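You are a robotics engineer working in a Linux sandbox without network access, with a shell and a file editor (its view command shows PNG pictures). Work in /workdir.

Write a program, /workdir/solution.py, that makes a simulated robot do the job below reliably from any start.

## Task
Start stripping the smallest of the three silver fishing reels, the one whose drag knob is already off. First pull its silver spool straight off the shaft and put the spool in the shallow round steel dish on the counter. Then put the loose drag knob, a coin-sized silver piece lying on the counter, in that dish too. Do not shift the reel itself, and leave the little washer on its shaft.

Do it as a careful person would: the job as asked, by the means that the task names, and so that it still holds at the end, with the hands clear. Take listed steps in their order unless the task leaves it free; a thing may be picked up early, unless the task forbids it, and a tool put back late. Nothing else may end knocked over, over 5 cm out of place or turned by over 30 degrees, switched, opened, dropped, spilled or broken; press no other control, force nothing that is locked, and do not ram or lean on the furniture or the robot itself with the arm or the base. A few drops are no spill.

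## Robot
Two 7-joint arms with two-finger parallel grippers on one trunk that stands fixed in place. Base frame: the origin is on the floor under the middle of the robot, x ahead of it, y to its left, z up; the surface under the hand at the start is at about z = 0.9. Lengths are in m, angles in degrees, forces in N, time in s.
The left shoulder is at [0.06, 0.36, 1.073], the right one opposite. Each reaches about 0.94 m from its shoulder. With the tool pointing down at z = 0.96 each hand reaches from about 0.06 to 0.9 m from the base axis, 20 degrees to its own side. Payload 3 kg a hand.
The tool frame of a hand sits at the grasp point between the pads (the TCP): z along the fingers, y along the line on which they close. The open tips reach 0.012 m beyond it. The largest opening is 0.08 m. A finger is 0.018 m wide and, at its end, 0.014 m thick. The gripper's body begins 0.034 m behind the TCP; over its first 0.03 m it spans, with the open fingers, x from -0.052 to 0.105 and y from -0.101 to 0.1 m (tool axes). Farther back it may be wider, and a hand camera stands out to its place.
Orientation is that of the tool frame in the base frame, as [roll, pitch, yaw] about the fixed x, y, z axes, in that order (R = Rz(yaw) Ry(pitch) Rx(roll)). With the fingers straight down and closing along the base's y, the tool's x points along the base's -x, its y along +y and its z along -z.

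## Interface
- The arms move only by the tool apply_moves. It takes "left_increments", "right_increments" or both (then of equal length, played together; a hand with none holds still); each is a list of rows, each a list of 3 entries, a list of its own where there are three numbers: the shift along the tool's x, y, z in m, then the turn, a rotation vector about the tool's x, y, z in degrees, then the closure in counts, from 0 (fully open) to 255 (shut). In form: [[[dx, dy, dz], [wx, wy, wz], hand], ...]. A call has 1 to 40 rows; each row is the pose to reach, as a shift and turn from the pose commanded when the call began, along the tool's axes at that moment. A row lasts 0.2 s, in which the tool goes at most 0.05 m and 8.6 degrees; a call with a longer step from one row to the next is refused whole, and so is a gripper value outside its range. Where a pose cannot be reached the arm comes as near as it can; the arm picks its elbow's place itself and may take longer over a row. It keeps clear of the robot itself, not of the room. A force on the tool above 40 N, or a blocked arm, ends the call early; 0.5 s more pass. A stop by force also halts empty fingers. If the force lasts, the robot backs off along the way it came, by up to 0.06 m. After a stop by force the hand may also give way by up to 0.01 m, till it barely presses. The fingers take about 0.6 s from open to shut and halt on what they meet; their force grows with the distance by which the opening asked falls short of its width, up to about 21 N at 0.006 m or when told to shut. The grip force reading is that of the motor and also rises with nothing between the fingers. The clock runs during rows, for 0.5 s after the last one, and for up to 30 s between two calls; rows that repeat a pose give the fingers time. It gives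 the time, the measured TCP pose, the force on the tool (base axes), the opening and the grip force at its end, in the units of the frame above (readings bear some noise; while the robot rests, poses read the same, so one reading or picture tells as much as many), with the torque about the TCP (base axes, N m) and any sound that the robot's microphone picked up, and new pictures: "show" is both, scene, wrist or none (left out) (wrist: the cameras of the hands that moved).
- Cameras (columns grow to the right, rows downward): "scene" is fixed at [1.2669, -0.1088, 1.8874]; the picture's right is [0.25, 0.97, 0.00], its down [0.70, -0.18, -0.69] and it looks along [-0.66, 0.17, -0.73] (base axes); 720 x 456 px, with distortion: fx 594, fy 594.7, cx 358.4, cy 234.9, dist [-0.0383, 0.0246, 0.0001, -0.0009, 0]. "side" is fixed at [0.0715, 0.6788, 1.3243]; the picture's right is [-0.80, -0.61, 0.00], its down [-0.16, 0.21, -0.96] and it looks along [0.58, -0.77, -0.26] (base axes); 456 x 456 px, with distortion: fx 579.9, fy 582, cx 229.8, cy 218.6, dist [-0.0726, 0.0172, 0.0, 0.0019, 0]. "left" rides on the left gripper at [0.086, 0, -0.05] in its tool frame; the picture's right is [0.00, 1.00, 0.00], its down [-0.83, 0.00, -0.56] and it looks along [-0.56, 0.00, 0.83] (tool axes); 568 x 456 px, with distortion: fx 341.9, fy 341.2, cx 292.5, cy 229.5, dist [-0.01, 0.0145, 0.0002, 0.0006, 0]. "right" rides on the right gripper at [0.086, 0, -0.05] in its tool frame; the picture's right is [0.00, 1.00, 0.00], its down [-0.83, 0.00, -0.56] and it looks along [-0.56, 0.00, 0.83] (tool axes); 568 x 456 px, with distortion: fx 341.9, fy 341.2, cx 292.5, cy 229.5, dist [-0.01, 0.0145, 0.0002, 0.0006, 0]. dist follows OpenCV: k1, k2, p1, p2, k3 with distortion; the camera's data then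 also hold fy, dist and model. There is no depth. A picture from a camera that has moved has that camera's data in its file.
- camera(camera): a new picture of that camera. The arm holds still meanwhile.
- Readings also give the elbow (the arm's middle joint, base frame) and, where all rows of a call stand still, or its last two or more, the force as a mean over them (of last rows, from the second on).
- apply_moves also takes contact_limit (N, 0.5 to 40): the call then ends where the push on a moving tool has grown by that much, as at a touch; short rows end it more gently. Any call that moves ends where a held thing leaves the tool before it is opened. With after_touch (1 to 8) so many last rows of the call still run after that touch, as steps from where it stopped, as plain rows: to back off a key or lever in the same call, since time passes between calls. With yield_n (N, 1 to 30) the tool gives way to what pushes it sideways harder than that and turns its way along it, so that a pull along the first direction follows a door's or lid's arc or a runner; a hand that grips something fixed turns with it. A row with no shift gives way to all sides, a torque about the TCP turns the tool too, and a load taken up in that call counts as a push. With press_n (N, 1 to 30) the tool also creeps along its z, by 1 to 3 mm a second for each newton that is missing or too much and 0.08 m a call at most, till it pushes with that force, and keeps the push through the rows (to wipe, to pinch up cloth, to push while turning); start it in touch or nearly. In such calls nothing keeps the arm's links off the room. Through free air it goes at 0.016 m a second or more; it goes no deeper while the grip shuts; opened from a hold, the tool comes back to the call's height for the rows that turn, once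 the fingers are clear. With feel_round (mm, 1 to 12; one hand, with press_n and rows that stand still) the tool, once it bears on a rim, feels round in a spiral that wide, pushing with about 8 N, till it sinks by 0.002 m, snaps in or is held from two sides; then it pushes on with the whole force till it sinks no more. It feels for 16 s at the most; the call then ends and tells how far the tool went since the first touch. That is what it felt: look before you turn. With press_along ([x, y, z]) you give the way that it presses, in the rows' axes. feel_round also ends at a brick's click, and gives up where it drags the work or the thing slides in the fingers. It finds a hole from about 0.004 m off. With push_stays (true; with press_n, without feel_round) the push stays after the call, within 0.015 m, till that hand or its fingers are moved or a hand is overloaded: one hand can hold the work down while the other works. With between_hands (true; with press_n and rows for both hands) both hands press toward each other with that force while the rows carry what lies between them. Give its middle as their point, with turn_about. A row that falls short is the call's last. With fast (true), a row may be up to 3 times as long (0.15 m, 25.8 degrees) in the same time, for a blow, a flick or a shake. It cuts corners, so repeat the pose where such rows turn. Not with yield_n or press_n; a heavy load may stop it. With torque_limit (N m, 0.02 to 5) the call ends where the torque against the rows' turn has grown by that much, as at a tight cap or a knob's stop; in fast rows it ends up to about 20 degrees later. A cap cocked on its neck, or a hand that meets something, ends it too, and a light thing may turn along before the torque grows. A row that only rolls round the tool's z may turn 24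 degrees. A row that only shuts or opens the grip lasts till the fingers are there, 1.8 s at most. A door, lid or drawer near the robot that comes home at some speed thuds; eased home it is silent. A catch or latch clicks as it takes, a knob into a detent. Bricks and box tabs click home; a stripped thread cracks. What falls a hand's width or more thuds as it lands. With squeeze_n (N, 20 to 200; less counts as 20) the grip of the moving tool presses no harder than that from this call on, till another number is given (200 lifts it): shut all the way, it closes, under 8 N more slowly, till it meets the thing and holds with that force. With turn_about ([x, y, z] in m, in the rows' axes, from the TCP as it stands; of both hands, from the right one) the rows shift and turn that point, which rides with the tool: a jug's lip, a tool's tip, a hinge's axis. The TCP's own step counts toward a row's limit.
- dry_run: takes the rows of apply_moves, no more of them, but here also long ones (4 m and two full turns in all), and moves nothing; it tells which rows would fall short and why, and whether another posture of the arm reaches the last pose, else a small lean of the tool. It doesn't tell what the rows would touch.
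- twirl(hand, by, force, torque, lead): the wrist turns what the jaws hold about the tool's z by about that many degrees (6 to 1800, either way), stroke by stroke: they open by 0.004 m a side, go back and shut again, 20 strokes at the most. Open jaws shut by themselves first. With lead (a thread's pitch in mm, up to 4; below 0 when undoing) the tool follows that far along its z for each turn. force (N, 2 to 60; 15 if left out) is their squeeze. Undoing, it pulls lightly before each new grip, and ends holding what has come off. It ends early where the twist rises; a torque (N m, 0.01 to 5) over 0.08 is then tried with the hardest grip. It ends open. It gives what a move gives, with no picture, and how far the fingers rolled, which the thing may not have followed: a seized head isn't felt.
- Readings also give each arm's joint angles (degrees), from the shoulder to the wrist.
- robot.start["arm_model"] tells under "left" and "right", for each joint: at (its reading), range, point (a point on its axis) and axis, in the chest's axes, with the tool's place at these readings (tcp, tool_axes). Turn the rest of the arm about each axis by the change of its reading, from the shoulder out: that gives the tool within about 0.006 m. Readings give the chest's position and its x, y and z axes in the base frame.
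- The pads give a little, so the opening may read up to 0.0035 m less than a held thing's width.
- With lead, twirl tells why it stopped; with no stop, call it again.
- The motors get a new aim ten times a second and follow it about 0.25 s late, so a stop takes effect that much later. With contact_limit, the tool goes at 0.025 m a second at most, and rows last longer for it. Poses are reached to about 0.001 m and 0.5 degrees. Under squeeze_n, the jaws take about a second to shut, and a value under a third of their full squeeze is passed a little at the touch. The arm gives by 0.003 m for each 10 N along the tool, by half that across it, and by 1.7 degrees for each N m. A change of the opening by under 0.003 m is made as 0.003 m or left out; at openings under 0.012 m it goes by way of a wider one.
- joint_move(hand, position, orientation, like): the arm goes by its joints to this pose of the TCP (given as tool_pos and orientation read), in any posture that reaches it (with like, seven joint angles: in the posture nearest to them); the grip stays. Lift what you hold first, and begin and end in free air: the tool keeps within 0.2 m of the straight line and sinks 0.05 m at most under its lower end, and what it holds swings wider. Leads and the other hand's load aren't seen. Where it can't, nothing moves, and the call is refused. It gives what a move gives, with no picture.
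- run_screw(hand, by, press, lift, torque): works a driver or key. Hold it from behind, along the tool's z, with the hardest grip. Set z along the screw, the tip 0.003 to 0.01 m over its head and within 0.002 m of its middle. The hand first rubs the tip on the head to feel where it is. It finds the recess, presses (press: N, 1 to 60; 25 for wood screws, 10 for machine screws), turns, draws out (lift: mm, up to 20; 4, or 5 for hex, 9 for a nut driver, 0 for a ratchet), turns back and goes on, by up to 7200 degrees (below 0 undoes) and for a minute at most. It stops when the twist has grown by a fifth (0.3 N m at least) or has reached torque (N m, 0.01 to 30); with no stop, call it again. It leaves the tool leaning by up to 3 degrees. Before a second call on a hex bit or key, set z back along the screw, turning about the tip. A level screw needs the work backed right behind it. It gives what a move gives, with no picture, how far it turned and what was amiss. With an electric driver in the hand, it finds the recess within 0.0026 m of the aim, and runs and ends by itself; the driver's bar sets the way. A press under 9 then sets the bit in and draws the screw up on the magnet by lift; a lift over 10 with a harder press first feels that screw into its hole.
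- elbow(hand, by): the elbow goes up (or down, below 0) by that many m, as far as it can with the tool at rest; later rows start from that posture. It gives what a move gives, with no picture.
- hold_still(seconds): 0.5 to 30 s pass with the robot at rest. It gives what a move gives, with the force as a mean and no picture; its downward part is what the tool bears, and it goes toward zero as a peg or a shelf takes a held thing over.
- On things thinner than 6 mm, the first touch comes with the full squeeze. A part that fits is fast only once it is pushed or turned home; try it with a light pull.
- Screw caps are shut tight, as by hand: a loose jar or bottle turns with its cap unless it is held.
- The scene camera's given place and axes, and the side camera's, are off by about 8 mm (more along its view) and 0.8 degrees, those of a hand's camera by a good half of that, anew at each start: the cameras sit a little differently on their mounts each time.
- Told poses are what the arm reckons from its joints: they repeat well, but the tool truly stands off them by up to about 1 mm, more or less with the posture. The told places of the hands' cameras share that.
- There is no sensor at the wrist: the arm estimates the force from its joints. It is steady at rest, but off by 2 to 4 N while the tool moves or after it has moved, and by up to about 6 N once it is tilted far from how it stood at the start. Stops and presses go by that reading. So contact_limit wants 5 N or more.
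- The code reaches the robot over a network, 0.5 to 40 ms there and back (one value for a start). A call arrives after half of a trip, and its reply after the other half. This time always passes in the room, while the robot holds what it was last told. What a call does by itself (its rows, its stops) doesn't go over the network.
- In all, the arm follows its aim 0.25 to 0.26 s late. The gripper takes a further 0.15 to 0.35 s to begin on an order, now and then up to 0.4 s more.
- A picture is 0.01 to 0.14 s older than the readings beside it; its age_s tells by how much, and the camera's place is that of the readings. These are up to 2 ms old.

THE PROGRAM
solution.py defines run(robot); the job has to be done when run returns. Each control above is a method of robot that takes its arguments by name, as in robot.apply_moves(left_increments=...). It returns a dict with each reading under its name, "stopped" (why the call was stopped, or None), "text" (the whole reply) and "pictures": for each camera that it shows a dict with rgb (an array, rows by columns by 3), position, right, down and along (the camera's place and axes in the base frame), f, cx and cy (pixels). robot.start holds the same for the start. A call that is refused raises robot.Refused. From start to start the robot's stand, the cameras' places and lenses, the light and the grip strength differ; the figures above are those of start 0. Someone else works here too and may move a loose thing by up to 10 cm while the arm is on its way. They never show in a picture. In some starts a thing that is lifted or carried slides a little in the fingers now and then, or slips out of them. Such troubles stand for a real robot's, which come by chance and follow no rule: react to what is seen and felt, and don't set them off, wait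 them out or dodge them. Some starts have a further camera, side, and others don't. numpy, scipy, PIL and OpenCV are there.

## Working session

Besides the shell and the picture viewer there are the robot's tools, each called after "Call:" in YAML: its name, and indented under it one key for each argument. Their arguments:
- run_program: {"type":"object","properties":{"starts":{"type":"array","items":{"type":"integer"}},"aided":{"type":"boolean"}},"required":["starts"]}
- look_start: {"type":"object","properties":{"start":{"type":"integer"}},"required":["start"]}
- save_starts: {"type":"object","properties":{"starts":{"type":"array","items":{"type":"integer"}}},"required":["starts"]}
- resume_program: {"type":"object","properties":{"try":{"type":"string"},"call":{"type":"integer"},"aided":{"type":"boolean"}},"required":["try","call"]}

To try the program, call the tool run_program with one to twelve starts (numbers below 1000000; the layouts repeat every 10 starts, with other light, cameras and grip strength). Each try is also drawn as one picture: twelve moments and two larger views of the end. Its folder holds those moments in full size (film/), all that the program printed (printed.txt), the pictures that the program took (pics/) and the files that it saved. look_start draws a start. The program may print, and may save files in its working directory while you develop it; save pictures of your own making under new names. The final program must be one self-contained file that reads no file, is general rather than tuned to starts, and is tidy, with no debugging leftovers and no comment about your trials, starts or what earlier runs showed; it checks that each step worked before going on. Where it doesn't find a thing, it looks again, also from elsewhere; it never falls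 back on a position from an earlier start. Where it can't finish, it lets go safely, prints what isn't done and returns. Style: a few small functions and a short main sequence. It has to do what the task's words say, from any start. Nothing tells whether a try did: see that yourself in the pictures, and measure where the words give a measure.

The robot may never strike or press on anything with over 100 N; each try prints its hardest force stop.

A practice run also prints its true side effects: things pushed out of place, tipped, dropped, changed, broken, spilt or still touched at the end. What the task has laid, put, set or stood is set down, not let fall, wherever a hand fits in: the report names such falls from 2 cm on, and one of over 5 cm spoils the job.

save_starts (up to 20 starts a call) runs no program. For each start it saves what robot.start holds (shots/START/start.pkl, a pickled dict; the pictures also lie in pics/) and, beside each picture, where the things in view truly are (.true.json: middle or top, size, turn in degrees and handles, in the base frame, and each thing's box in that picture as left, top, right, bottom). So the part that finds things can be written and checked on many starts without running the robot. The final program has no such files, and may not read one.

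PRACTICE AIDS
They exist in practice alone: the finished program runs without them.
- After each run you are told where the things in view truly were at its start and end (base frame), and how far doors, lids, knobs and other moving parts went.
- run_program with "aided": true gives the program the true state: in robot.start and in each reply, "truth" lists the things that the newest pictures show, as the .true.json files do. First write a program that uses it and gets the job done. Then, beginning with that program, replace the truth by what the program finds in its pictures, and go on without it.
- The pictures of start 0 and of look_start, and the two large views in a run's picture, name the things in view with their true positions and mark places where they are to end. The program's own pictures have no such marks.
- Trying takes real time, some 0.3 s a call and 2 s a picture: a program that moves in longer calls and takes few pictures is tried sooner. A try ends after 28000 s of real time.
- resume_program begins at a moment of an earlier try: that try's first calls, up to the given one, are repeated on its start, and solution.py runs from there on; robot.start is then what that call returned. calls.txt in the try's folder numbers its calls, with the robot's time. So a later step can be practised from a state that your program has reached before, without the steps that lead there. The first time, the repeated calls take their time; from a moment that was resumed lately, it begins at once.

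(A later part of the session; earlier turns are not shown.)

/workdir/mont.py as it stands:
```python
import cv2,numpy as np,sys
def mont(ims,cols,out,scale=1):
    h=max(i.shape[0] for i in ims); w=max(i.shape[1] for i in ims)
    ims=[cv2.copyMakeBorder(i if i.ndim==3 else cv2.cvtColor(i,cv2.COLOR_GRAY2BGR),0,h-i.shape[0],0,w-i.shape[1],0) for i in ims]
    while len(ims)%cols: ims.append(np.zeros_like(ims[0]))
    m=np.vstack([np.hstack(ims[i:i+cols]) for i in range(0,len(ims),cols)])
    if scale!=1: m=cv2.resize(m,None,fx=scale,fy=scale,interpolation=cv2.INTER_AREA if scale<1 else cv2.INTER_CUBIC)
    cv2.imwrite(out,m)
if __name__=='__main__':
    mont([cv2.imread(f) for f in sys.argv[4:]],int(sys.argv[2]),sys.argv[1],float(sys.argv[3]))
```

Call:
run_program:
  starts: [0]
  aided: true

```text
start 0: the program ran to its end; ended at 42 s after 39 calls; force stops 0; side effects: reel small was pushed out of place; parts dish was pushed out of place; picture: runs/003_start0/film.png
truly, at the start (base frame, m): small silver reel middle [0.644, 0.064, 0.938], turned -103.0 degrees; small silver reel spool middle [0.672, 0.08, 0.962], turned -103.0 degrees; parts dish middle [0.423, -0.1, 0.911], turned -90.0 degrees; small silver reel drag knob middle [0.707, -0.015, 0.906], turned -90.0 degrees; large silver reel drag knob middle [0.727, -0.316, 1.005], turned -115.0 degrees; medium silver reel drag knob middle [0.723, -0.181, 0.99], turned -129.0 degrees; large silver reel bail middle [0.698, -0.34, 0.996], turned to -0.0 degrees (shut 0.0, open 118.0); medium silver reel bail middle [0.738, -0.208, 0.979], turned to -0.0 degrees (shut 0.0, open 118.0); medium silver reel spool middle [0.716, -0.196, 0.97], turned -129.0 degrees; large silver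 reel spool middle [0.725, -0.335, 0.982], turned -115.0 degrees; bronze reel bail middle [0.651, 0.348, 1.0], turned to -0.0 degrees (shut 0.0, open 118.0); bronze reel drag knob middle [0.628, 0.377, 1.002], turned -93.0 degrees; medium silver reel rotor middle [0.711, -0.209, 0.953], turned to -0.0 degrees (shut 0.0, open 360.0); bronze reel spool middle [0.632, 0.359, 0.98], turned -93.0 degrees; medium silver reel anti-reverse switch middle [0.722, -0.235, 0.939], turned to -22.0 degrees (shut -22.0, open 22.0); large silver reel rotor middle [0.723, -0.352, 0.962], turned to 0.0 degrees (shut 0.0, open 360.0)
truly, at the end (base frame, m): small silver reel middle [0.409, -0.086, 0.938], turned -120.0 degrees; small silver reel spool middle [0.44, -0.077, 0.961], turned -119.0 degrees; parts dish middle [0.38, -0.172, 0.911], turned -83.0 degrees; small silver reel drag knob middle [0.649, 0.009, 0.906], turned -88.0 degrees; torn tissue scrap middle [0.682, -0.079, 0.906], its own corners [[0.654, -0.092, 0.902], [0.689, -0.105, 0.9], [0.698, -0.074, 0.902], [0.679, -0.052, 0.9]], 64% lying open; medium silver reel grip middle [0.755, -0.157, 0.915], turned to 0.0 degrees (shut 0.0, open 360.0); medium silver reel drag knob middle [0.723, -0.181, 0.99], turned -129.0 degrees; medium silver reel spool middle [0.716, -0.196, 0.97], turned -129.0 degrees; medium silver reel crank middle [0.725, -0.194, 0.915], turned to -0.0 degrees (shut 0.0, open 360.0); medium silver reel rotor middle [0.711, -0.209, 0.953], turned to -0.0 degrees (shut 0.0, open 360.0); medium silver reel bail middle [0.738, -0.208, 0.979], turned to -0.0 degrees (shut 0.0, open 118.0); medium silver reel middle [0.68, -0.199, 0.943], turned -129.0 degrees; medium silver reel anti-reverse switch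 middle [0.722, -0.235, 0.939], turned to -22.0 degrees (shut -22.0, open 22.0); small silver reel grip middle [0.468, -0.039, 0.913], turned to 0.9 degrees (shut 0.0, open 360.0); olive sinker middle [0.722, -0.008, 0.709], turned -75.0 degrees; small silver reel bail middle [0.463, -0.074, 0.96], turned to -0.0 degrees (shut 0.0, open 118.0)
truly, parts that move: large silver reel bail turns from 0 (shut) to 118 (open) degrees: -0 at the start, -0 to -0 on the way, -0 at the end; medium silver reel bail turns from 0 (shut) to 118 (open) degrees: -0 at the start, -0 to -0 on the way, -0 at the end; bronze reel bail turns from 0 (shut) to 118 (open) degrees: -0 at the start, -0 to -0 on the way, -0 at the end; medium silver reel rotor turns from 0 (shut) to 360 (open) degrees: -0 at the start, -0 to -0 on the way, -0 at the end; medium silver reel anti-reverse switch turns from -22 (shut) to 22 (open) degrees: -22 at the start, -22 to -22 on the way, -22 at the end; large silver reel rotor turns from 0 (shut) to 360 (open) degrees: 0 at the start, 0 to 0 on the way, 0 at the end; bronze reel rotor turns from 0 (shut) to 360 (open) degrees: -0 at the start, -0 to -0 on the way, -0 at the end; bronze reel anti-reverse switch turns from -22 (shut) to 22 (open) degrees: -22 at the start, -22 to -22 on the way, -22 at the end
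reel drag knob [0.707, -0.015, 0.906] [0.027, 0.027, 0.012] -90.0 0
open 30.6 [0.4223, -0.0815, 0.9939] [-179.9, 0.0, 179.7] F [-0.4, -0.7, -0.5] T [0.15, -0.09, -0.13] gap 0.0581 0.0 [33.3, 9.2, 17.8, 119.3, -3.5, 51.9, 52.8] None
       small silver reel [0.409, -0.086, 0.938] [0.032, 0.087, 0.097] -120.0 40
       small silver reel spool [0.44, -0.077, 0.961] [0.045, 0.044, 0.038] -119.0 40
       parts dish [0.38, -0.172, 0.911] [0.124, 0.121, 0.023] -83.0 0
       small silver reel drag knob [0.707, -0.015, 0.906] [0.027, 0.027, 0.012] -90.0 0
overk 34.5 [0.7067, -0.0128, 1.0252] [179.6, 9.5, -179.9] F [-0.1, -1.1, -1.9] T [0.17, -0.08, -0.14] gap 0.0524 0.0 [24.6, 34.1, 8.6, 78.7, -11.7, 60.0, 36.8] None
       small silver reel [0.409, -0.086, 0.938] [0.032, 0.087, 0.097] -120.0 40
       small silver reel spool [0.44, -0.077, 0.961] [0.045, 0.044, 0.038] -119.0 40
       parts dish [0.38, -0.172, 0.911] [0.124, 0.121, 0.023] -83.0 0
       small silver reel drag knob [0.707, -0.015, 0.906] [0.027, 0.027, 0.012] -90.0 0
atk 37.6 [0.7062, -0.0157, 0.9163] [-179.8, 9.8, -179.7] F [-0.8, -0.2, -0.8] T [-0.07, -0.14, -0.02] gap 0.0524 0.1 [25.2, 40.8, 7.4, 84.2, -13.1, 47.4, 38.9] None
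       small silver reel [0.409, -0.086, 0.938] [0.032, 0.087, 0.097] -120.0 40
       small silver reel spool [0.44, -0.077, 0.961] [0.045, 0.044, 0.038] -119.0 40
       parts dish [0.38, -0.172, 0.911] [0.124, 0.121, 0.023] -83.0 0
       small silver reel drag knob [0.649, 0.009, 0.906] [0.027, 0.027, 0.012] -88.0 0
shut 40.3 [0.7061, -0.0157, 0.9163] [-179.8, 9.8, -179.7] F [-0.8, -0.2, -0.8] T [-0.07, -0.12, -0.02] gap 0.0 14.2 [25.2, 40.8, 7.4, 84.2, -13.1, 47.4, 38.9] None
       small silver reel [0.409, -0.086, 0.938] [0.032, 0.087, 0.097] -120.0 40
       small silver reel spool [0.44, -0.077, 0.961] [0.045, 0.044, 0.038] -119.0 40
       parts dish [0.38, -0.172, 0.911] [0.124, 0.121, 0.023] -83.0 0
       small silver reel drag knob [0.649, 0.009, 0.906] [0.027, 0.027, 0.012] -88.0 0
lift 41.8 [0.7075, -0.0149, 0.9599] [-179.9, 9.4, 179.7] F [-0.7, -0.5, -0.1] T [0.09, -0.08, -0.22] gap 0.0 14.3 [24.7, 37.9, 8.0, 82.3, -12.1, 52.5, 37.3] None
       small silver reel [0.409, -0.086, 0.938] [0.032, 0.087, 0.097] -120.0 40
       small silver reel spool [0.44, -0.077, 0.961] [0.045, 0.044, 0.038] -119.0 40
       parts dish [0.38, -0.172, 0.911] [0.124, 0.121, 0.023] -83.0 0
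       small silver reel drag knob [0.649, 0.009, 0.906] [0.027, 0.027, 0.012] -88.0 0
```

```bash
cd /workdir; cut -c1-170 runs/003_start0/printed.txt | grep -v "dish\|knob" | head -48
```

```text
pre 4.8 [0.6679, 0.1316, 1.0232] [-140.0, 2.2, -178.2] F [-0.9, 0.0, -0.7] T [-0.32, -0.02, 0.05] gap 0.0639 0.1 [3.8, 16.4, 10.1, 110.0, 47.5, 51.0, -15.9] None
       small silver reel [0.644, 0.064, 0.938] [0.032, 0.087, 0.097] -103.0 40
       small silver reel spool [0.672, 0.08, 0.962] [0.045, 0.044, 0.038] -103.0 40
at 6.9 [0.6713, 0.0929, 0.9783] [-140.0, 2.3, -178.2] F [-0.4, -1.4, -1.3] T [-0.23, 0.04, 0.19] gap 0.0639 0.0 [6.4, 22.2, 12.0, 108.7, 49.2, 44.9, -16.7] None
at 8.0 [0.6702, 0.0935, 0.9783] [-140.0, 2.3, -177.7] F [-0.3, -0.7, -1.1] T [-0.26, 0.03, 0.09] gap 0.0639 0.1 [6.4, 21.9, 12.0, 109.1, 49.6, 44.4, -16.6] None
       small silver reel [0.644, 0.064, 0.938] [0.032, 0.087, 0.097] -103.0 40
       small silver reel spool [0.672, 0.08, 0.962] [0.045, 0.044, 0.038] -103.0 40
shut 10.5 [0.6703, 0.0937, 0.9781] [-140.0, 2.2, -177.7] F [-0.2, -0.6, -1.2] T [-0.28, 0.03, 0.09] gap 0.0435 20.9 [6.4, 21.9, 12.0, 109.1, 49.6, 44.5, -16.6] None
       small silver reel [0.644, 0.064, 0.938] [0.032, 0.087, 0.097] -103.0 40
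       small silver reel spool [0.672, 0.08, 0.962] [0.045, 0.044, 0.038] -103.0 40
pull 12.1 [0.6711, 0.0968, 0.9818] [-140.2, 2.2, -178.2] F [-0.8, -0.7, -3.4] T [-0.28, -0.12, -0.07] gap 0.0435 20.5 [6.2, 21.7, 11.8, 108.8, 48.9, 45.4, -16.5] None
pull 13.8 [0.6701, 0.1015, 0.9878] [-140.1, 2.7, -178.2] F [-1.5, -1.5, -3.4] T [-0.18, -0.29, 0.01] gap 0.0435 21.0 [5.8, 20.6, 11.7, 109.5, 49.0, 45.6, -16.9] None
       small silver reel [0.644, 0.072, 0.947] [0.032, 0.087, 0.097] -104.0 40
       small silver reel spool [0.671, 0.088, 0.971] [0.045, 0.044, 0.038] -104.0 40
pull 15.3 [0.6701, 0.1054, 0.9919] [-139.9, 2.0, -178.1] F [-0.1, -1.6, -3.0] T [-0.09, -0.18, -0.08] gap 0.0435 20.7 [5.4, 20.3, 11.5, 109.2, 48.8, 46.9, -16.4] None
pull 16.8 [0.6698, 0.1085, 0.9967] [-139.8, 2.5, -178.1] F [-0.2, -1.3, -3.1] T [-0.13, -0.1, -0.11] gap 0.0435 20.8 [5.2, 19.6, 11.4, 109.6, 48.9, 47.0, -16.8] None
       small silver reel [0.644, 0.079, 0.957] [0.032, 0.087, 0.097] -104.0 40
       small silver reel spool [0.671, 0.095, 0.98] [0.045, 0.044, 0.038] -104.0 40
pull 18.5 [0.6686, 0.1128, 1.0009] [-140.0, 2.1, -178.1] F [1.5, -0.1, -3.6] T [-0.23, -0.01, -0.3] gap 0.0435 21.0 [4.9, 19.1, 11.2, 109.6, 48.3, 48.0, -16.1] None
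pull 20.2 [0.6698, 0.1163, 1.0054] [-140.0, 2.1, -178.1] F [0.8, -0.3, -3.2] T [-0.28, -0.01, -0.21] gap 0.0435 20.9 [4.7, 18.7, 11.0, 109.4, 48.0, 48.6, -16.0] None
       small silver reel [0.644, 0.087, 0.965] [0.032, 0.087, 0.097] -103.0 40
       small silver reel spool [0.671, 0.103, 0.989] [0.045, 0.044, 0.038] -103.0 40
pull 21.9 [0.6688, 0.12, 1.0109] [-140.4, 2.5, -177.8] F [-0.3, -1.2, -3.4] T [-0.09, -0.08, -0.26] gap 0.0435 20.7 [4.6, 17.7, 10.8, 110.0, 47.7, 48.5, -15.6] None
pull 23.4 [0.6677, 0.1244, 1.0149] [-140.0, 2.4, -178.3] F [-0.4, -0.7, -2.3] T [-0.11, -0.09, -0.28] gap 0.0435 20.5 [4.1, 17.3, 10.7, 110.1, 47.9, 49.7, -16.3] None
       small silver reel [0.641, 0.095, 0.975] [0.032, 0.087, 0.097] -104.0 40
       small silver reel spool [0.669, 0.111, 0.998] [0.045, 0.044, 0.038] -104.0 40
       small silver reel [0.641, 0.109, 0.99] [0.032, 0.087, 0.097] -104.0 40
       small silver reel spool [0.668, 0.125, 1.014] [0.045, 0.044, 0.038] -104.0 40
up 26.5 [0.5241, -0.001, 1.0202] [180.0, -0.1, -179.4] F [-0.6, -1.5, -2.7] T [0.12, -0.03, -0.04] gap 0.0432 20.6 [25.9, 9.9, 12.5, 113.8, -2.5, 56.6, 40.2] None
       small silver reel [0.498, 0.001, 0.97] [0.032, 0.087, 0.097] -100.0 3
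       small silver reel spool [0.525, -0.001, 0.999] [0.045, 0.044, 0.038] -100.0 3
over 28.2 [0.4219, -0.0824, 0.9933] [-179.9, 0.2, 179.7] F [-0.5, -1.0, 2.3] T [-0.07, 0.1, 0.05] gap 0.0422 18.7 [33.4, 9.3, 17.9, 119.3, -3.6, 51.7, 53.0] None
       small silver reel [0.404, -0.077, 0.943] [0.032, 0.087, 0.097] -109.0 9
       small silver reel spool [0.427, -0.083, 0.974] [0.045, 0.044, 0.038] -108.0 9
STOP stopped in row 1 (left hand): the force on the tool changed by as much as was asked; the commanded pose now lies on the row's line, as far along as the tool got
down 28.9 [0.4218, -0.0824, 0.9936] [180.0, 0.0, 179.7] F [-1.1, -0.9, -2.3] T [-0.06, 0.04, -0.06] gap 0.0422 18.8 [33.4, 9.3, 17.9, 119.2, -3.6, 51.9, 53.0] stopped in 
       small silver reel [0.403, -0.077, 0.943] [0.032, 0.087, 0.097] -109.0 9
       small silver reel spool [0.427, -0.083, 0.975] [0.045, 0.044, 0.038] -108.0 9
open 30.6 [0.4223, -0.0815, 0.9939] [-179.9, 0.0, 179.7] F [-0.4, -0.7, -0.5] T [0.15, -0.09, -0.13] gap 0.0581 0.0 [33.3, 9.2, 17.8, 119.3, -3.5, 51.9, 52.8] None
       small silver reel [0.409, -0.086, 0.938] [0.032, 0.087, 0.097] -120.0 40
       small silver reel spool [0.44, -0.077, 0.961] [0.045, 0.044, 0.038] -119.0 40
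overk 34.5 [0.7067, -0.0128, 1.0252] [179.6, 9.5, -179.9] F [-0.1, -1.1, -1.9] T [0.17, -0.08, -0.14] gap 0.0524 0.0 [24.6, 34.1, 8.6, 78.7, -11.7, 60.0, 36.8] None
       small silver reel [0.409, -0.086, 0.938] [0.032, 0.087, 0.097] -120.0 40
       small silver reel spool [0.44, -0.077, 0.961] [0.045, 0.044, 0.038] -119.0 40
atk 37.6 [0.7062, -0.0157, 0.9163] [-179.8, 9.8, -179.7] F [-0.8, -0.2, -0.8] T [-0.07, -0.14, -0.02] gap 0.0524 0.1 [25.2, 40.8, 7.4, 84.2, -13.1, 47.4, 38.9] None
       small silver reel [0.409, -0.086, 0.938] [0.032, 0.087, 0.097] -120.0 40
       small silver reel spool [0.44, -0.077, 0.961] [0.045, 0.044, 0.038] -119.0 40
shut 40.3 [0.7061, -0.0157, 0.9163] [-179.8, 9.8, -179.7] F [-0.8, -0.2, -0.8] T [-0.07, -0.12, -0.02] gap 0.0 14.2 [25.2, 40.8, 7.4, 84.2, -13.1, 47.4, 38.9] None
```

View /workdir/runs/003_start0/film.png

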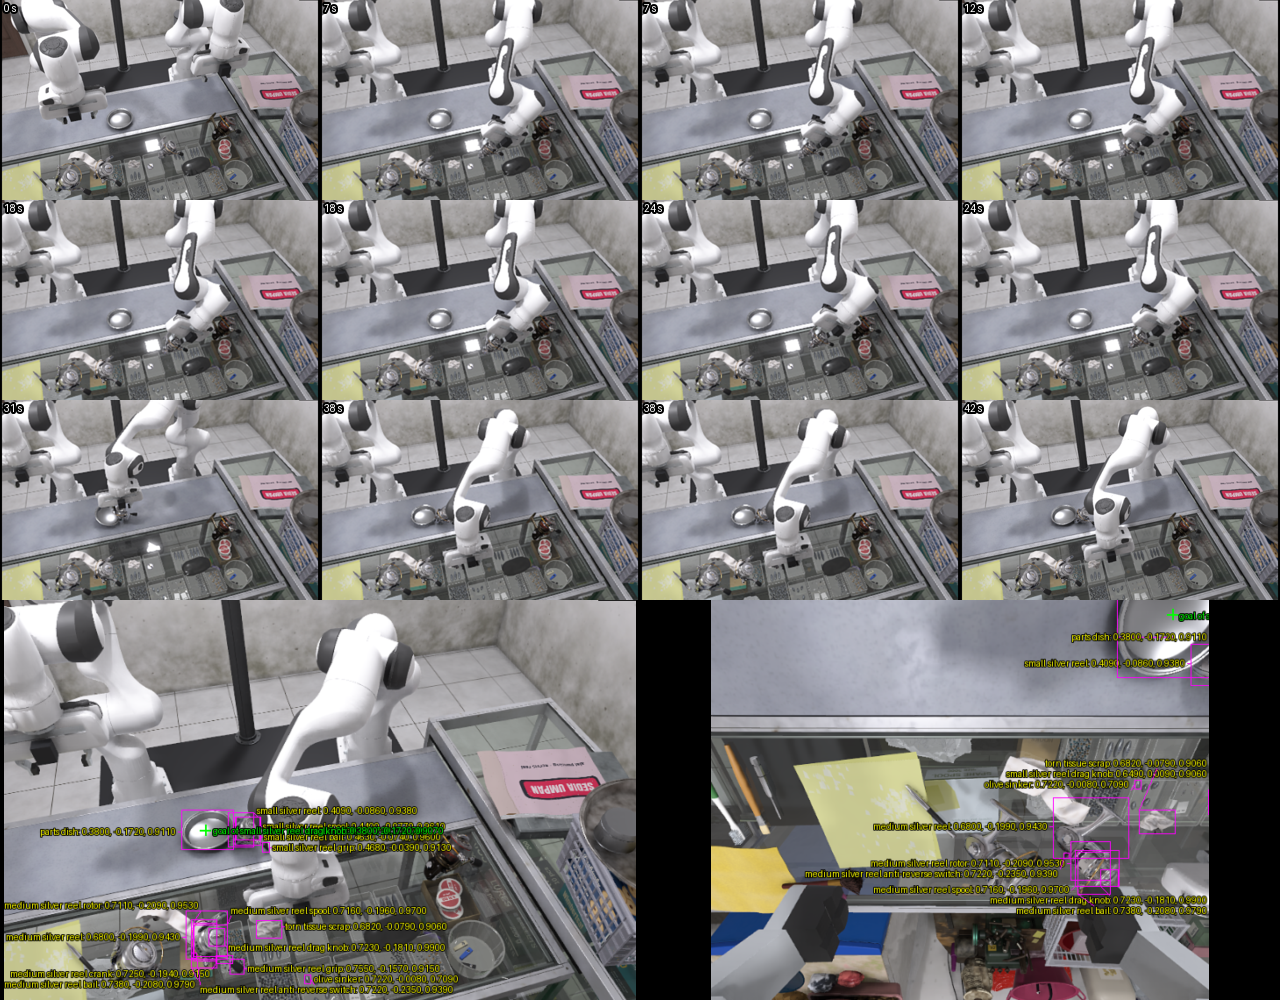

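```bash
cd /workdir; ls runs/003_start0/pics/ | grep png | tr '\n' ' '; ls runs/003_start0/film; python3 -c "
import cv2,numpy as np
from mont import mont
a=cv2.imread('shots/0/pics/000_left.png')[300:456]
b=cv2.imread('shots/3/pics/000_right.png')[300:456]
c=cv2.imread('shots/2/pics/000_scene.png')[20:240,50:330]
d=cv2.imread('shots/0/pics/000_side.png')[0:160,0:200]
mont([cv2.resize(a,None,fx=2.8,fy=2.8,interpolation=cv2.INTER_CUBIC),cv2.resize(b,None,fx=2.8,fy=2.8,interpolation=cv2.INTER_CUBIC),np.hstack([cv2.resize(c,(560,440)),cv2.resize(d,(550,440))])],1,'v/a.png')
"
```

```text
000_left.png 000_right.png 000_scene.png 000_side.png 003_left.png 007_left.png 009_left.png 013_left.png 016_left.png 020_left.png 023_left.png 026_left.png 028_left.png 030_left.png 032_left.png 036_left.png 038_left.png 041_left.png 043_left.png 045_left.png 00_0s.png
01_7s.png
02_7s.png
03_12s.png
04_18s.png
05_18s.png
06_24s.png
07_24s.png
08_31s.png
09_38s.png
10_38s.png
11_42s.png
```

View /workdir/v/a.png

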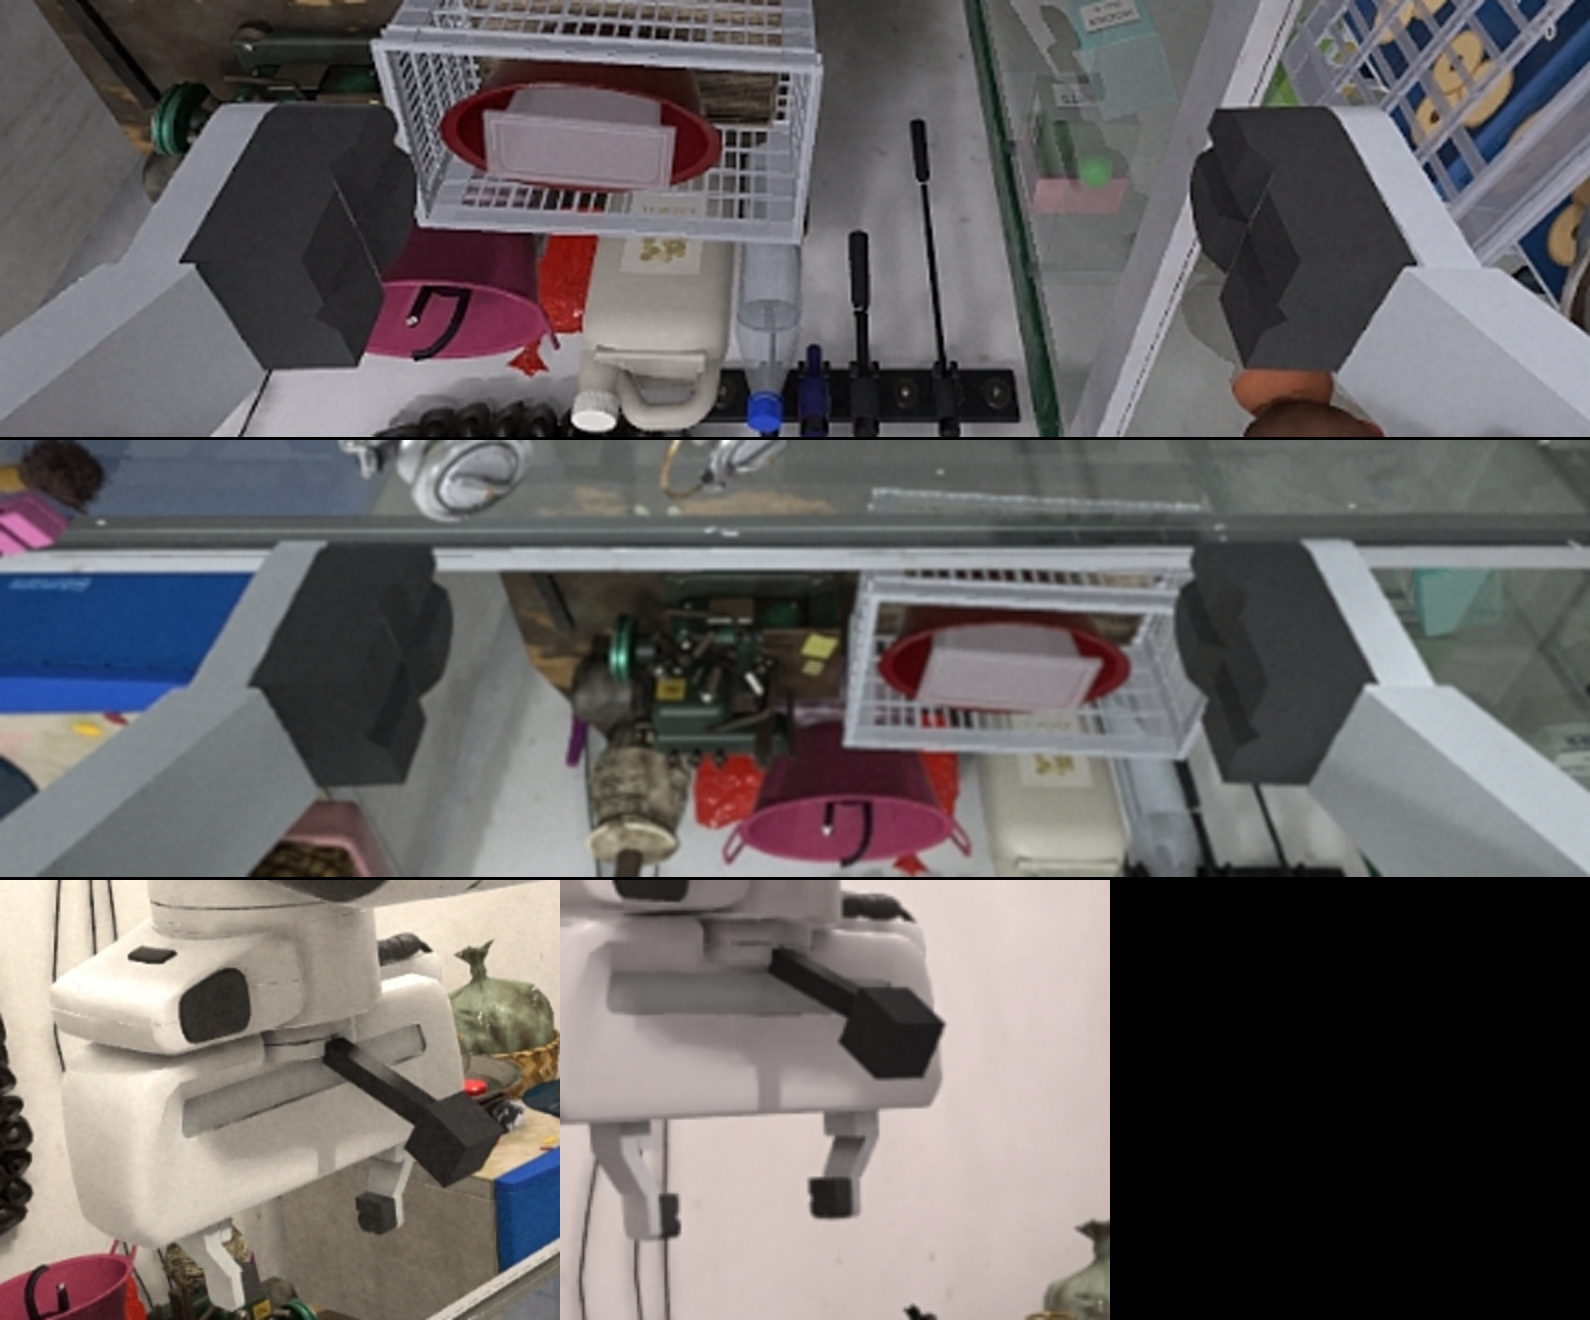

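```bash
cd /workdir; cat > dev.py <<'E'
import numpy as np, cv2, json, glob, pickle, os
from scipy.spatial.transform import Rotation as Rot
from scipy.optimize import least_squares
from mont import mont
def unit(v):
    v=np.asarray(v,float); return v/np.linalg.norm(v)
def load(png):
    d=json.load(open(png[:-4]+'.json')); d['rgb']=cv2.imread(png)[:,:,::-1].copy()
    for k in ('position','right','down','along','dist'): d[k]=np.array(d[k],float)
    return d
def KK(p): return np.array([[p['f'],0,p['cx']],[0,p['fy'],p['cy']],[0,0,1.]])
def RR(p):
    R=np.column_stack([p['right'],p['down'],p['along']]); u,_,vt=np.linalg.svd(R); return u@vt
def cam(p,x=np.zeros(6)):
    R=RR(p); return p['position']+R@x[:3], R@Rot.from_rotvec(x[3:]).as_matrix()
def proj(p,P,x=np.zeros(6)):
    o,R=cam(p,x); Q=(np.atleast_2d(P)-o)@R
    return cv2.projectPoints(Q,np.zeros(3),np.zeros(3),KK(p),p['dist'])[0][:,0]
def norm_pts(p,uv): return cv2.undistortPoints(np.asarray(uv,float).reshape(-1,1,2),KK(p),p['dist'])[:,0]
def rays(p,uv,x=np.zeros(6)):
    o,R=cam(p,x); n=norm_pts(p,uv); d=np.c_[n,np.ones(len(n))]@R.T
    return o,d/np.linalg.norm(d,axis=1)[:,None]
def tri(obs,x=np.zeros(6)):
    A=np.zeros((3,3));b=np.zeros(3)
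    for p,uv in obs:
        o,d=rays(p,[uv],x); M=np.eye(3)-np.outer(d[0],d[0]); A+=M;b+=M@o
    P=np.linalg.solve(A,b); return P,[float(np.linalg.norm(proj(p,P,x)[0]-uv)) for p,uv in obs]
def handeye(pics,verbose=True):
    sift=cv2.SIFT_create(contrastThreshold=0.02); F=[]
    for p in pics:
        g=cv2.cvtColor(p['rgb'],cv2.COLOR_RGB2GRAY); g=cv2.resize(g,None,fx=2,fy=2,interpolation=cv2.INTER_CUBIC)
        k,d=sift.detectAndCompute(g,None); F.append((np.array([q.pt for q in k])/2-0.25-0.125,d))
    M=[]
    for i in range(len(pics)):
        for j in range(i):
            if np.linalg.norm(pics[i]['position']-pics[j]['position'])<0.03: continue
            m=[a for a,b in cv2.BFMatcher().knnMatch(F[i][1],F[j][1],k=2) if a.distance<0.75*b.distance]
            if len(m)<10: continue
            a=F[i][0][[q.queryIdx for q in m]]; b=F[j][0][[q.trainIdx for q in m]]
            ok=np.linalg.norm(a-b,axis=1)>3
            if ok.sum()>5: M.append((i,j,a[ok],b[ok]))
    def res(x):
        r=[]
        for i,j,a,b in M:
            o1,d1=rays(pics[i],a,x);o2,d2=rays(pics[j],b,x); t=unit(o2-o1)
            n1=np.cross(t,d1);n2=np.cross(t,d2)
            r.append(340*(n1*d2).sum(1)/np.sqrt((n1**2).sum(1)+(n2**2).sum(1)))
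        return np.concatenate(r)
    x=np.zeros(6)
    for s in (5,2,1,0.5): x=least_squares(res,x,loss='cauchy',f_scale=s,x_scale=0.01).x
    r=res(x)
    if verbose: print('n',len(r),'inl',(abs(r)<1).sum(),'med',np.median(abs(r)),'t mm',(x[:3]*1e3).round(2),'rot deg',np.degrees(x[3:]).round(2))
    return x
E
python3 -c "
from dev import *
P=[load(f) for f in sorted(glob.glob('runs/002_start0/pics/*left.png'))]
x=handeye(P); np.save('x0.npy',x)
"
```

```text
n 5629 inl 1407 med 26.766559272010085 t mm [2.6  2.79 4.1 ] rot deg [-0.1   0.35 -0.2 ]
```

```bash
cd /workdir; cat > geo.py <<'E'
from dev import *
x=np.load('x0.npy')
P={k:load(f'runs/002_start0/pics/{k}_left.png') for k in ('003','006','008','010','013','015','017','019')}
C={'006':(287,225),'010':(290,230),'013':(280,215),'015':(260,220)}
def cp(k,X,Y): return (P[k],np.array([C[k][0]-110+(X+.5)*220/700-.5,C[k][1]-110+(Y+.5)*220/700-.5]))
c=np.array([0.672,0.0804,0.962]); a=unit([-0.05,0.64,0.768]); v=np.array([0.17,0.76,-0.625]); v=unit(v-(v@a)*a); u=np.cross(a,v)
B=np.column_stack([u,v,a]); print(B.T)
def show(n,obs):
    Q,e=tri(obs,x); print(n,Q.round(4),'uva',((Q-c)@B*1e3).round(1),np.round(e,1))
show('shaft',[cp('006',350,415),cp('010',373,338),cp('013',462,462),cp('015',575,370)])
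show('pivot',[cp('006',108,268),cp('013',162,460),cp('015',342,372)])
show('roller in',[cp('006',510,502),cp('010',500,522)])
show('roller out',[cp('006',600,510),cp('010',590,520)])
show('cap',[cp('013',62,205),cp('015',108,310)])
show('hole',[cp('006',309,406),cp('010',331,345),cp('013',419,477)])
ims=[]
for k in ('006','013','015','017'):
    p=P[k]; S=3; im=cv2.resize(p['rgb'][:,:,::-1],None,fx=S,fy=S,interpolation=cv2.INTER_CUBIC)
    for uu in np.arange(-0.05,0.081,0.01):
        for aa in np.arange(-0.08,0.031,0.01):
            q=(proj(p,c+uu*u+aa*a,x)[0]+.5)*S-.5
            cv2.circle(im,tuple(np.round(q).astype(int)),2,(0,0,255) if abs(uu)<1e-6 or abs(aa)<1e-6 else (0,255,0),-1)
    q=(proj(p,c+0.015*u-0.03*a,x)[0]*S).astype(int); im=cv2.copyMakeBorder(im,500,500,500,500,0)
    ims.append(im[q[1]+500-480:q[1]+500+480,q[0]+500-380:q[0]+500+380])
mont(ims[1:3],2,'v/a.png')
E
python3 geo.py
```

```text
[[-0.98415297  0.09935775 -0.14687058]
 [ 0.17014033  0.7624399  -0.62428974]
 [-0.04995197  0.63938521  0.76726225]]
shaft [0.6716 0.094  0.9759] uva [-0.3  1.6 19.3] [1.6 0.9 2.9 1.9]
pivot [0.6622 0.0569 0.9816] uva [  4.4 -31.8   0.4] [1.2 1.2 0.4]
roller in [0.6999 0.1038 0.9493] uva [-23.3  30.5   3.9] [0.3 0.3]
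roller out [0.6997 0.1156 0.9423] uva [-20.9  43.8   6. ] [1. 1.]
cap [0.6667 0.0361 0.9344] uva [  4.9 -17.5 -49.2] [0.3 0.3]
hole [0.673  0.0879 0.9766] uva [-2.4 -3.2 15.9] [1.5 1.3 2.4]
```

View /workdir/v/a.png

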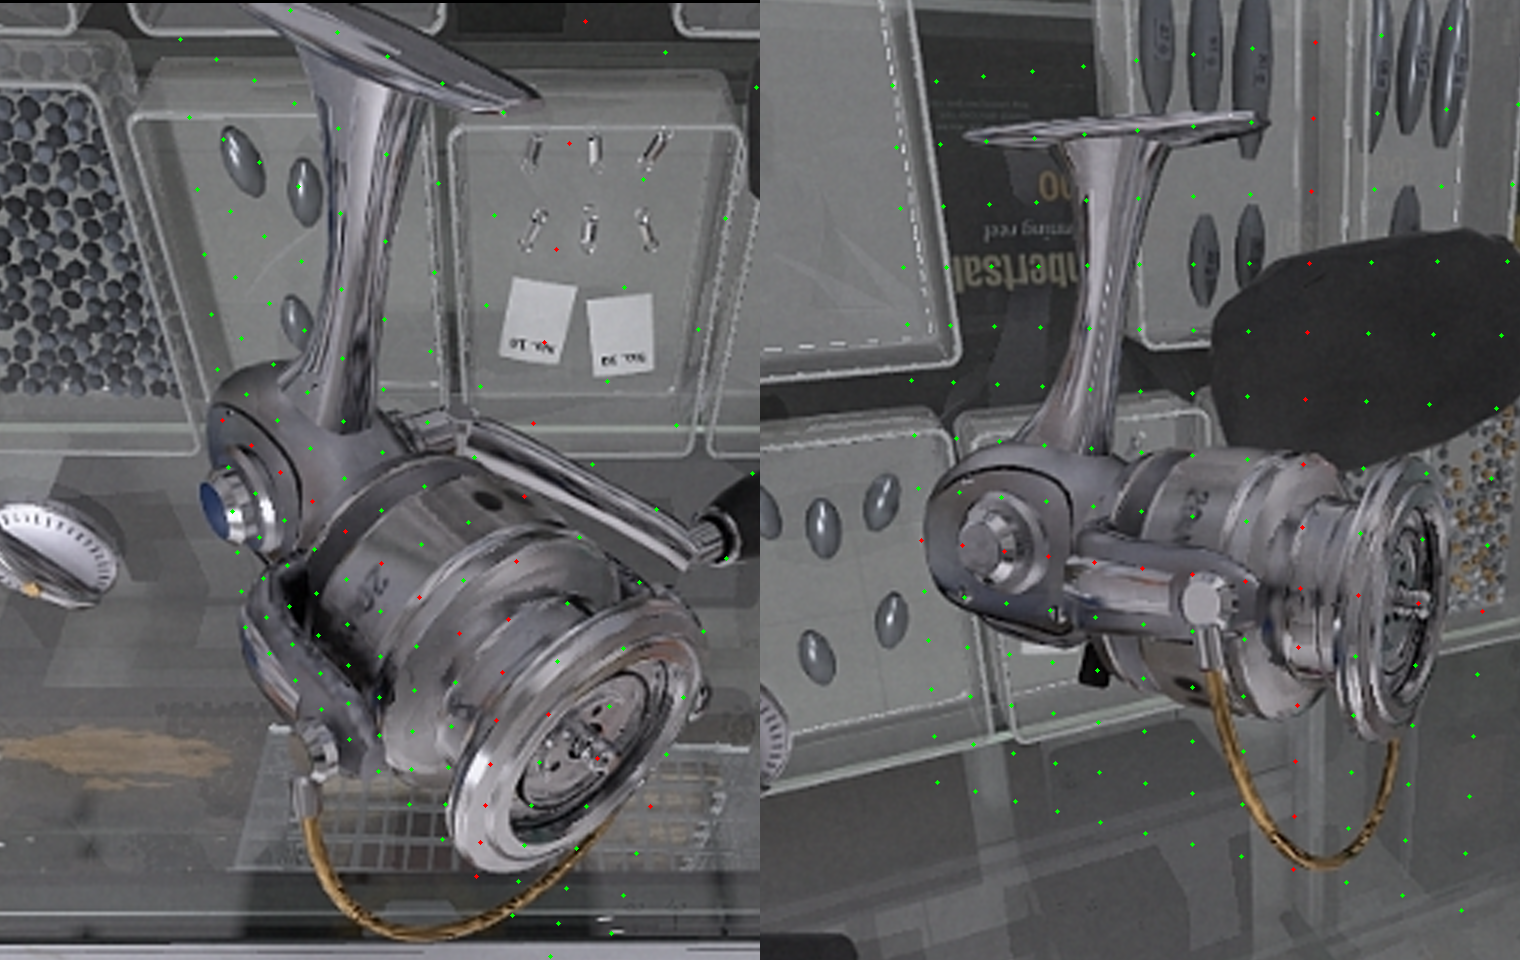

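```bash
cd /workdir; cat > coll.py <<'E'
from dev import *
S0=pickle.load(open('shots/0/start.pkl','rb'))
def frame(z,xhint):
    z=unit(z); x=unit(np.asarray(xhint,float)-np.dot(xhint,z)*z)
    return np.column_stack([x,np.cross(z,x),z])
def fk(h,q,all_=False):
    m=S0['arm_model'][h]; R=np.eye(3); t=np.zeros(3); pts=[]
    for i in range(7):
        p=np.array(m['point'][i]); r=Rot.from_rotvec(np.array(m['axis'][i])*np.radians(q[i]-m['at'][i])).as_matrix()
        pts.append(R@p+t+[0,0,1.073])
        t=R@(p-r@p)+t; R=R@r
    out=R@np.array(m['tcp'])+t+[0,0,1.073],R@np.array(m['tool_axes']).T
    return (out+(pts,)) if all_ else out
def ik(h,p,R,q0=None):
    m=S0['arm_model'][h]; rg=np.array(m['range']); q0=np.array(m['at'] if q0 is None else q0,float)
    def res(q):
        P,Q=fk(h,q); return np.r_[(P-p)*1000,Rot.from_matrix(R.T@Q).as_rotvec(degrees=True)*3,(q-q0)*0.002]
    s=least_squares(res,np.clip(q0,rg[:,0]+3,rg[:,1]-3),bounds=(rg[:,0]+2,rg[:,1]-2))
    return s.x,np.linalg.norm(s.fun[:6])
c=np.array([0.672,0.0804,0.962]); a=unit([-0.05,0.64,0.768]); v=np.array([0.17,0.76,-0.625]); v=unit(v-(v@a)*a); u=np.cross(a,v)
B=np.column_stack([u,v,a])
def boxpts(lo,hi,d=0.005):
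    g=[np.linspace(l,h,max(2,int((h-l)/d)+1)) for l,h in zip(lo,hi)]
    P=np.stack(np.meshgrid(*g),-1).reshape(-1,3)
    return P[(np.isclose(P,lo)|np.isclose(P,hi)).any(1)]
def hand_boxes(g):
    f=[]
    for s in (1,-1):
        for lo,hi in (((-.009,g/2,-.009),(.009,g/2+.014,.012)),((-.0105,g/2+.004,-.022),(.0105,g/2+.021,-.009)),((-.0105,g/2,-.034),(.0105,g/2+.026,-.022))):
            lo=np.array(lo);hi=np.array(hi)
            if s<0: lo[1],hi[1]=-hi[1],-lo[1]
            f.append((lo,hi))
    b=[((-.022,-.102,-.06),(.022,.102,-.034)),((-.032,-.102,-.104),(.032,.102,-.05)),((-.052,-.018,-.07),(-.02,.018,-.034)),((.068,-.018,-.08),(.106,.018,-.034)),((.03,-.006,-.11),(.075,.006,-.06)),((-.045,-.045,-.26),(.045,.045,-.1))]
    return f,[(np.array(l),np.array(h)) for l,h in b]
def pts_of(boxes): return np.vstack([boxpts(l,h,0.008) for l,h in boxes])
def dist(P,boxes,p,R):
    Q=(P-p)@R; best=1
    for lo,hi in boxes:
        e=np.maximum(lo-Q,Q-hi); d=np.linalg.norm(np.maximum(e,0),axis=1)+np.minimum(e.max(1),0); best=min(best,d.min())
    return best
t=np.linspace(0,2*np.pi,30)
def ring(r,aa): return np.c_[r*np.cos(t),r*np.sin(t),aa+0*t]
spool=np.vstack([ring(22,19),ring(22,14)]+[ring(22.5,z) for z in (0,-8,-16,-24,-32)])
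bt=np.radians(np.linspace(125,277,30)); 
rest=np.vstack([boxpts((-14,-12,-68),(22,12,-33),5),boxpts((0,-18,-55),(10,0,-44),5),boxpts((-2,-34,-35),(11,-22,6),4),boxpts((-14,22,-35),(0,36,6),4),boxpts((-27,28,0),(-8,45,9),4),np.c_[43*np.cos(bt),38*np.sin(bt),3+0*bt],
  np.linspace((5,20,-50),(-2,42,-15),10),np.linspace((-2,42,-15),(-2,80,-15),10)])
foot=boxpts((67,-5,-56),(73,5,-5),4)
W=lambda P:c+P*1e-3@B.T
E
cat > s1.py <<'E'
from coll import *
fL,bL=hand_boxes(0.058); fR,bR=hand_boxes(0.032)
PL=pts_of(fL+bL); PR=pts_of(fR+bR); PRb=pts_of(bR)
print('left rolls')
Ls={}
for psi in range(-180,180,20):
    x=np.cos(np.radians(psi))*u+np.sin(np.radians(psi))*v
    R=frame(-a,x); p=c+0.021*a; Ls[psi]=(p,R)
    q,e=ik('left',p,R,[6,22,12,108,49,45,-16-psi if -16-psi<110 else -16-psi-360]); 
    q2,e2=ik('left',p+[.05,0,0],R,q)
    print(psi,'table',round((PL@R.T+p)[:,2].min()-0.9,3),'reel',round(dist(W(rest),fL+bL,p,R),4),q.round(0),round(e,1),round(e2,1))
out=[]
for ug in (0.035,0.042,0.05,0.056):
  sp=c+ug*u+(-0.042+0.23*(ug-0.018))*a
  s=unit(u+0.2*a); sh=unit([s[0],s[1],0]); side=np.cross([0,0,1],sh)
  for pitch in (0,10,20,30,40,50,60):
    for roll in (-10,0,10,20):
      for flip in (1,-1):
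        back=np.cos(np.radians(pitch))*np.array([0,0,1])+np.sin(np.radians(pitch))*sh
        back=np.cos(np.radians(roll))*back+np.sin(np.radians(roll))*side
        R=frame(-back,flip*sh); p=sp-R[:,2]*0.002
        P=PR@R.T+p; tb=P[:,2].min()-0.9; dr=dist(W(np.vstack([spool,rest])),fR+bR,p,R); df=dist(W(foot),fR+bR,p,R)
        if min(tb,dr)<0.003: continue
        dl={psi:dist(P,fL+bL,*Ls[psi]) for psi in (-180,-160,-40,-20,0,20,40,140,160)}
        out.append((min(tb,dr,max(dl.values())),ug,pitch,roll,flip,round(tb,3),round(dr,3),round(df,3),{k:int(d*1e3) for k,d in dl.items()}))
out.sort(key=lambda o:-o[0])
for o in out[:30]: print(o[1:])
E
python3 s1.py | sed 's/np.float64//g'
```

```text
left rolls
-180 table 0.037 reel -0.0 [   5.   22.   13.  109.   49.   45. -206.] 0.0 0.0
-160 table 0.042 reel -0.0 [ -33.   35.   56.  112.   16.   34. -207.] 0.0 0.0
-140 table 0.048 reel -0.0 [ -44.   50.   70.  112.  -14.   34. -207.] 0.0 0.0
-120 table 0.055 reel 0.0017 [  5.  22.  13. 109.  49.  45.  94.] 0.0 0.0
-100 table 0.062 reel 0.006 [  5.  22.  13. 109.  49.  45.  74.] 0.0 0.0
-80 table 0.053 reel 0.006 [  5.  22.  13. 109.  49.  45.  54.] 0.0 0.0
-60 table 0.046 reel 0.006 [  5.  22.  13. 109.  49.  45.  34.] 0.0 0.0
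-40 table 0.039 reel 0.006 [  5.  22.  13. 109.  49.  45.  14.] 0.0 0.0
-20 table 0.038 reel 0.003 [  5.  22.  13. 109.  49.  45.  -6.] 0.0 0.0
0 table 0.037 reel -0.0 [  5.  22.  13. 109.  49.  45. -26.] 0.0 0.0
20 table 0.042 reel -0.0 [  5.  22.  13. 109.  49.  45. -46.] 0.0 0.0
40 table 0.043 reel -0.0 [  5.  22.  13. 109.  49.  45. -66.] 0.0 0.0
60 table 0.036 reel 0.0017 [  5.  22.  13. 109.  49.  45. -86.] 0.0 0.0
80 table 0.036 reel 0.006 [   5.   22.   13.  109.   49.   45. -106.] 0.0 0.0
100 table 0.037 reel 0.006 [   5.   22.   13.  109.   49.   45. -126.] 0.0 0.0
120 table 0.046 reel 0.006 [   5.   22.   13.  109.   49.   45. -146.] 0.0 0.0
140 table 0.039 reel 0.006 [   5.   22.   13.  109.   49.   45. -166.] 0.0 0.0
160 table 0.038 reel 0.003 [   5.   22.   13.  109.   49.   45. -186.] 0.0 0.0
(0.056, 50, 0, -1, (0.012), (0.02), (-0.003), {-180: -6, -160: -12, -40: -11, -20: -14, 0: -14, 20: -12, 40: -14, 140: -11, 160: 1})
(0.056, 50, 10, -1, (0.007), (0.019), (-0.004), {-180: 0, -160: 0, -40: -5, -20: -16, 0: -7, 20: -16, 40: -8, 140: -5, 160: 0})
(0.05, 50, 0, -1, (0.011), (0.014), (-0.004), {-180: -11, -160: -12, -40: -11, -20: -16, 0: -13, 20: -12, 40: -13, 140: -11, 160: -1})
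(0.05, 50, 10, -1, (0.007), (0.013), (-0.003), {-180: -5, -160: -5, -40: -9, -20: -17, 0: -7, 20: -16, 40: -7, 140: -7, 160: -2})
(0.056, 40, 10, -1, (0.008), (0.017), (-0.003), {-180: -8, -160: -8, -40: -17, -20: -12, 0: -6, 20: -16, 40: -9, 140: -10, 160: -3})
(0.042, 50, 0, -1, (0.011), (0.006), (-0.007), {-180: -10, -160: -12, -40: -14, -20: -14, 0: -16, 20: -12, 40: -13, 140: -14, 160: -4})
(0.042, 50, 10, -1, (0.007), (0.006), (-0.004), {-180: -11, -160: -12, -40: -12, -20: -16, 0: -7, 20: -15, 40: -8, 140: -12, 160: -5})
(0.05, 40, 0, -1, (0.015), (0.012), (-0.003), {-180: -12, -160: -10, -40: -17, -20: -15, 0: -15, 20: -10, 40: -12, 140: -17, 160: -5})
(0.056, 30, 10, 1, (0.004), (0.009), (-0.003), {-180: -14, -160: -15, -40: -17, -20: -13, 0: -5, 20: -15, 40: -14, 140: -13, 160: -9})
(0.056, 30, 10, -1, (0.009), (0.007), (-0.003), {-180: -14, -160: -15, -40: -17, -20: -13, 0: -5, 20: -15, 40: -14, 140: -13, 160: -9})
(0.056, 40, 0, -1, (0.015), (0.014), (-0.003), {-180: -12, -160: -11, -40: -13, -20: -16, 0: -12, 20: -11, 40: -13, 140: -13, 160: -5})
(0.05, 40, 10, -1, (0.008), (0.014), (-0.003), {-180: -12, -160: -13, -40: -15, -20: -15, 0: -6, 20: -16, 40: -9, 140: -11, 160: -7})
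(0.056, 30, 20, 1, (0.005), (0.011), (-0.002), {-180: -14, -160: -14, -40: -15, -20: -7, 0: -15, 20: -11, 40: -24, 140: -9, 160: -13})
(0.056, 30, 20, -1, (0.005), (0.01), (-0.002), {-180: -14, -160: -14, -40: -15, -20: -7, 0: -15, 20: -11, 40: -24, 140: -9, 160: -13})
(0.05, 30, 10, 1, (0.004), (0.003), (-0.001), {-180: -12, -160: -14, -40: -15, -20: -16, 0: -8, 20: -16, 40: -17, 140: -14, 160: -14})
(0.05, 30, 10, -1, (0.009), (0.006), (-0.001), {-180: -12, -160: -14, -40: -15, -20: -16, 0: -8, 20: -16, 40: -17, 140: -14, 160: -14})
(0.056, 30, 0, -1, (0.015), (0.006), (0.0), {-180: -8, -160: -11, -40: -18, -20: -16, 0: -12, 20: -11, 40: -23, 140: -18, 160: -10})
(0.056, 30, 0, 1, (0.006), (0.007), (0.0), {-180: -8, -160: -9, -40: -18, -20: -16, 0: -12, 20: -9, 40: -23, 140: -18, 160: -10})
(0.056, 20, 20, -1, (0.006), (0.004), (-0.0), {-180: -15, -160: -16, -40: -15, -20: -9, 0: -16, 20: -16, 40: -25, 140: -15, 160: -14})
(0.05, 30, 20, 1, (0.004), (0.007), (0.001), {-180: -12, -160: -14, -40: -16, -20: -9, 0: -14, 20: -10, 40: -25, 140: -13, 160: -12})
(0.05, 30, 20, -1, (0.004), (0.01), (0.001), {-180: -12, -160: -14, -40: -16, -20: -9, 0: -14, 20: -10, 40: -25, 140: -13, 160: -12})
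(0.042, 40, 0, -1, (0.014), (0.006), (-0.005), {-180: -11, -160: -11, -40: -17, -20: -17, 0: -15, 20: -11, 40: -15, 140: -17, 160: -9})
(0.05, 50, -10, -1, (0.007), (0.014), (-0.002), {-180: -14, -160: -20, -40: -14, -20: -17, 0: -15, 20: -20, 40: -20, 140: -13, 160: -9})
(0.05, 30, 0, 1, (0.006), (0.004), (-0.0), {-180: -11, -160: -13, -40: -21, -20: -17, 0: -14, 20: -9, 40: -24, 140: -21, 160: -11})
(0.042, 40, 10, -1, (0.008), (0.007), (-0.002), {-180: -14, -160: -13, -40: -14, -20: -17, 0: -10, 20: -15, 40: -12, 140: -14, 160: -10})
(0.056, 50, -10, -1, (0.007), (0.019), (0.001), {-180: -14, -160: -21, -40: -15, -20: -15, 0: -15, 20: -21, 40: -21, 140: -13, 160: -10})
(0.042, 30, 20, 1, (0.004), (0.004), (0.005), {-180: -13, -160: -17, -40: -15, -20: -10, 0: -15, 20: -17, 40: -26, 140: -13, 160: -13})
(0.042, 30, 20, -1, (0.004), (0.007), (0.005), {-180: -13, -160: -17, -40: -15, -20: -10, 0: -15, 20: -17, 40: -26, 140: -13, 160: -13})
(0.042, 40, -10, -1, (0.008), (0.005), (-0.006), {-180: -11, -160: -16, -40: -24, -20: -11, 0: -15, 20: -16, 40: -16, 140: -24, 160: -11})
(0.05, 30, 0, -1, (0.015), (0.005), (-0.0), {-180: -11, -160: -13, -40: -21, -20: -17, 0: -14, 20: -12, 40: -24, 140: -21, 160: -11})
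```

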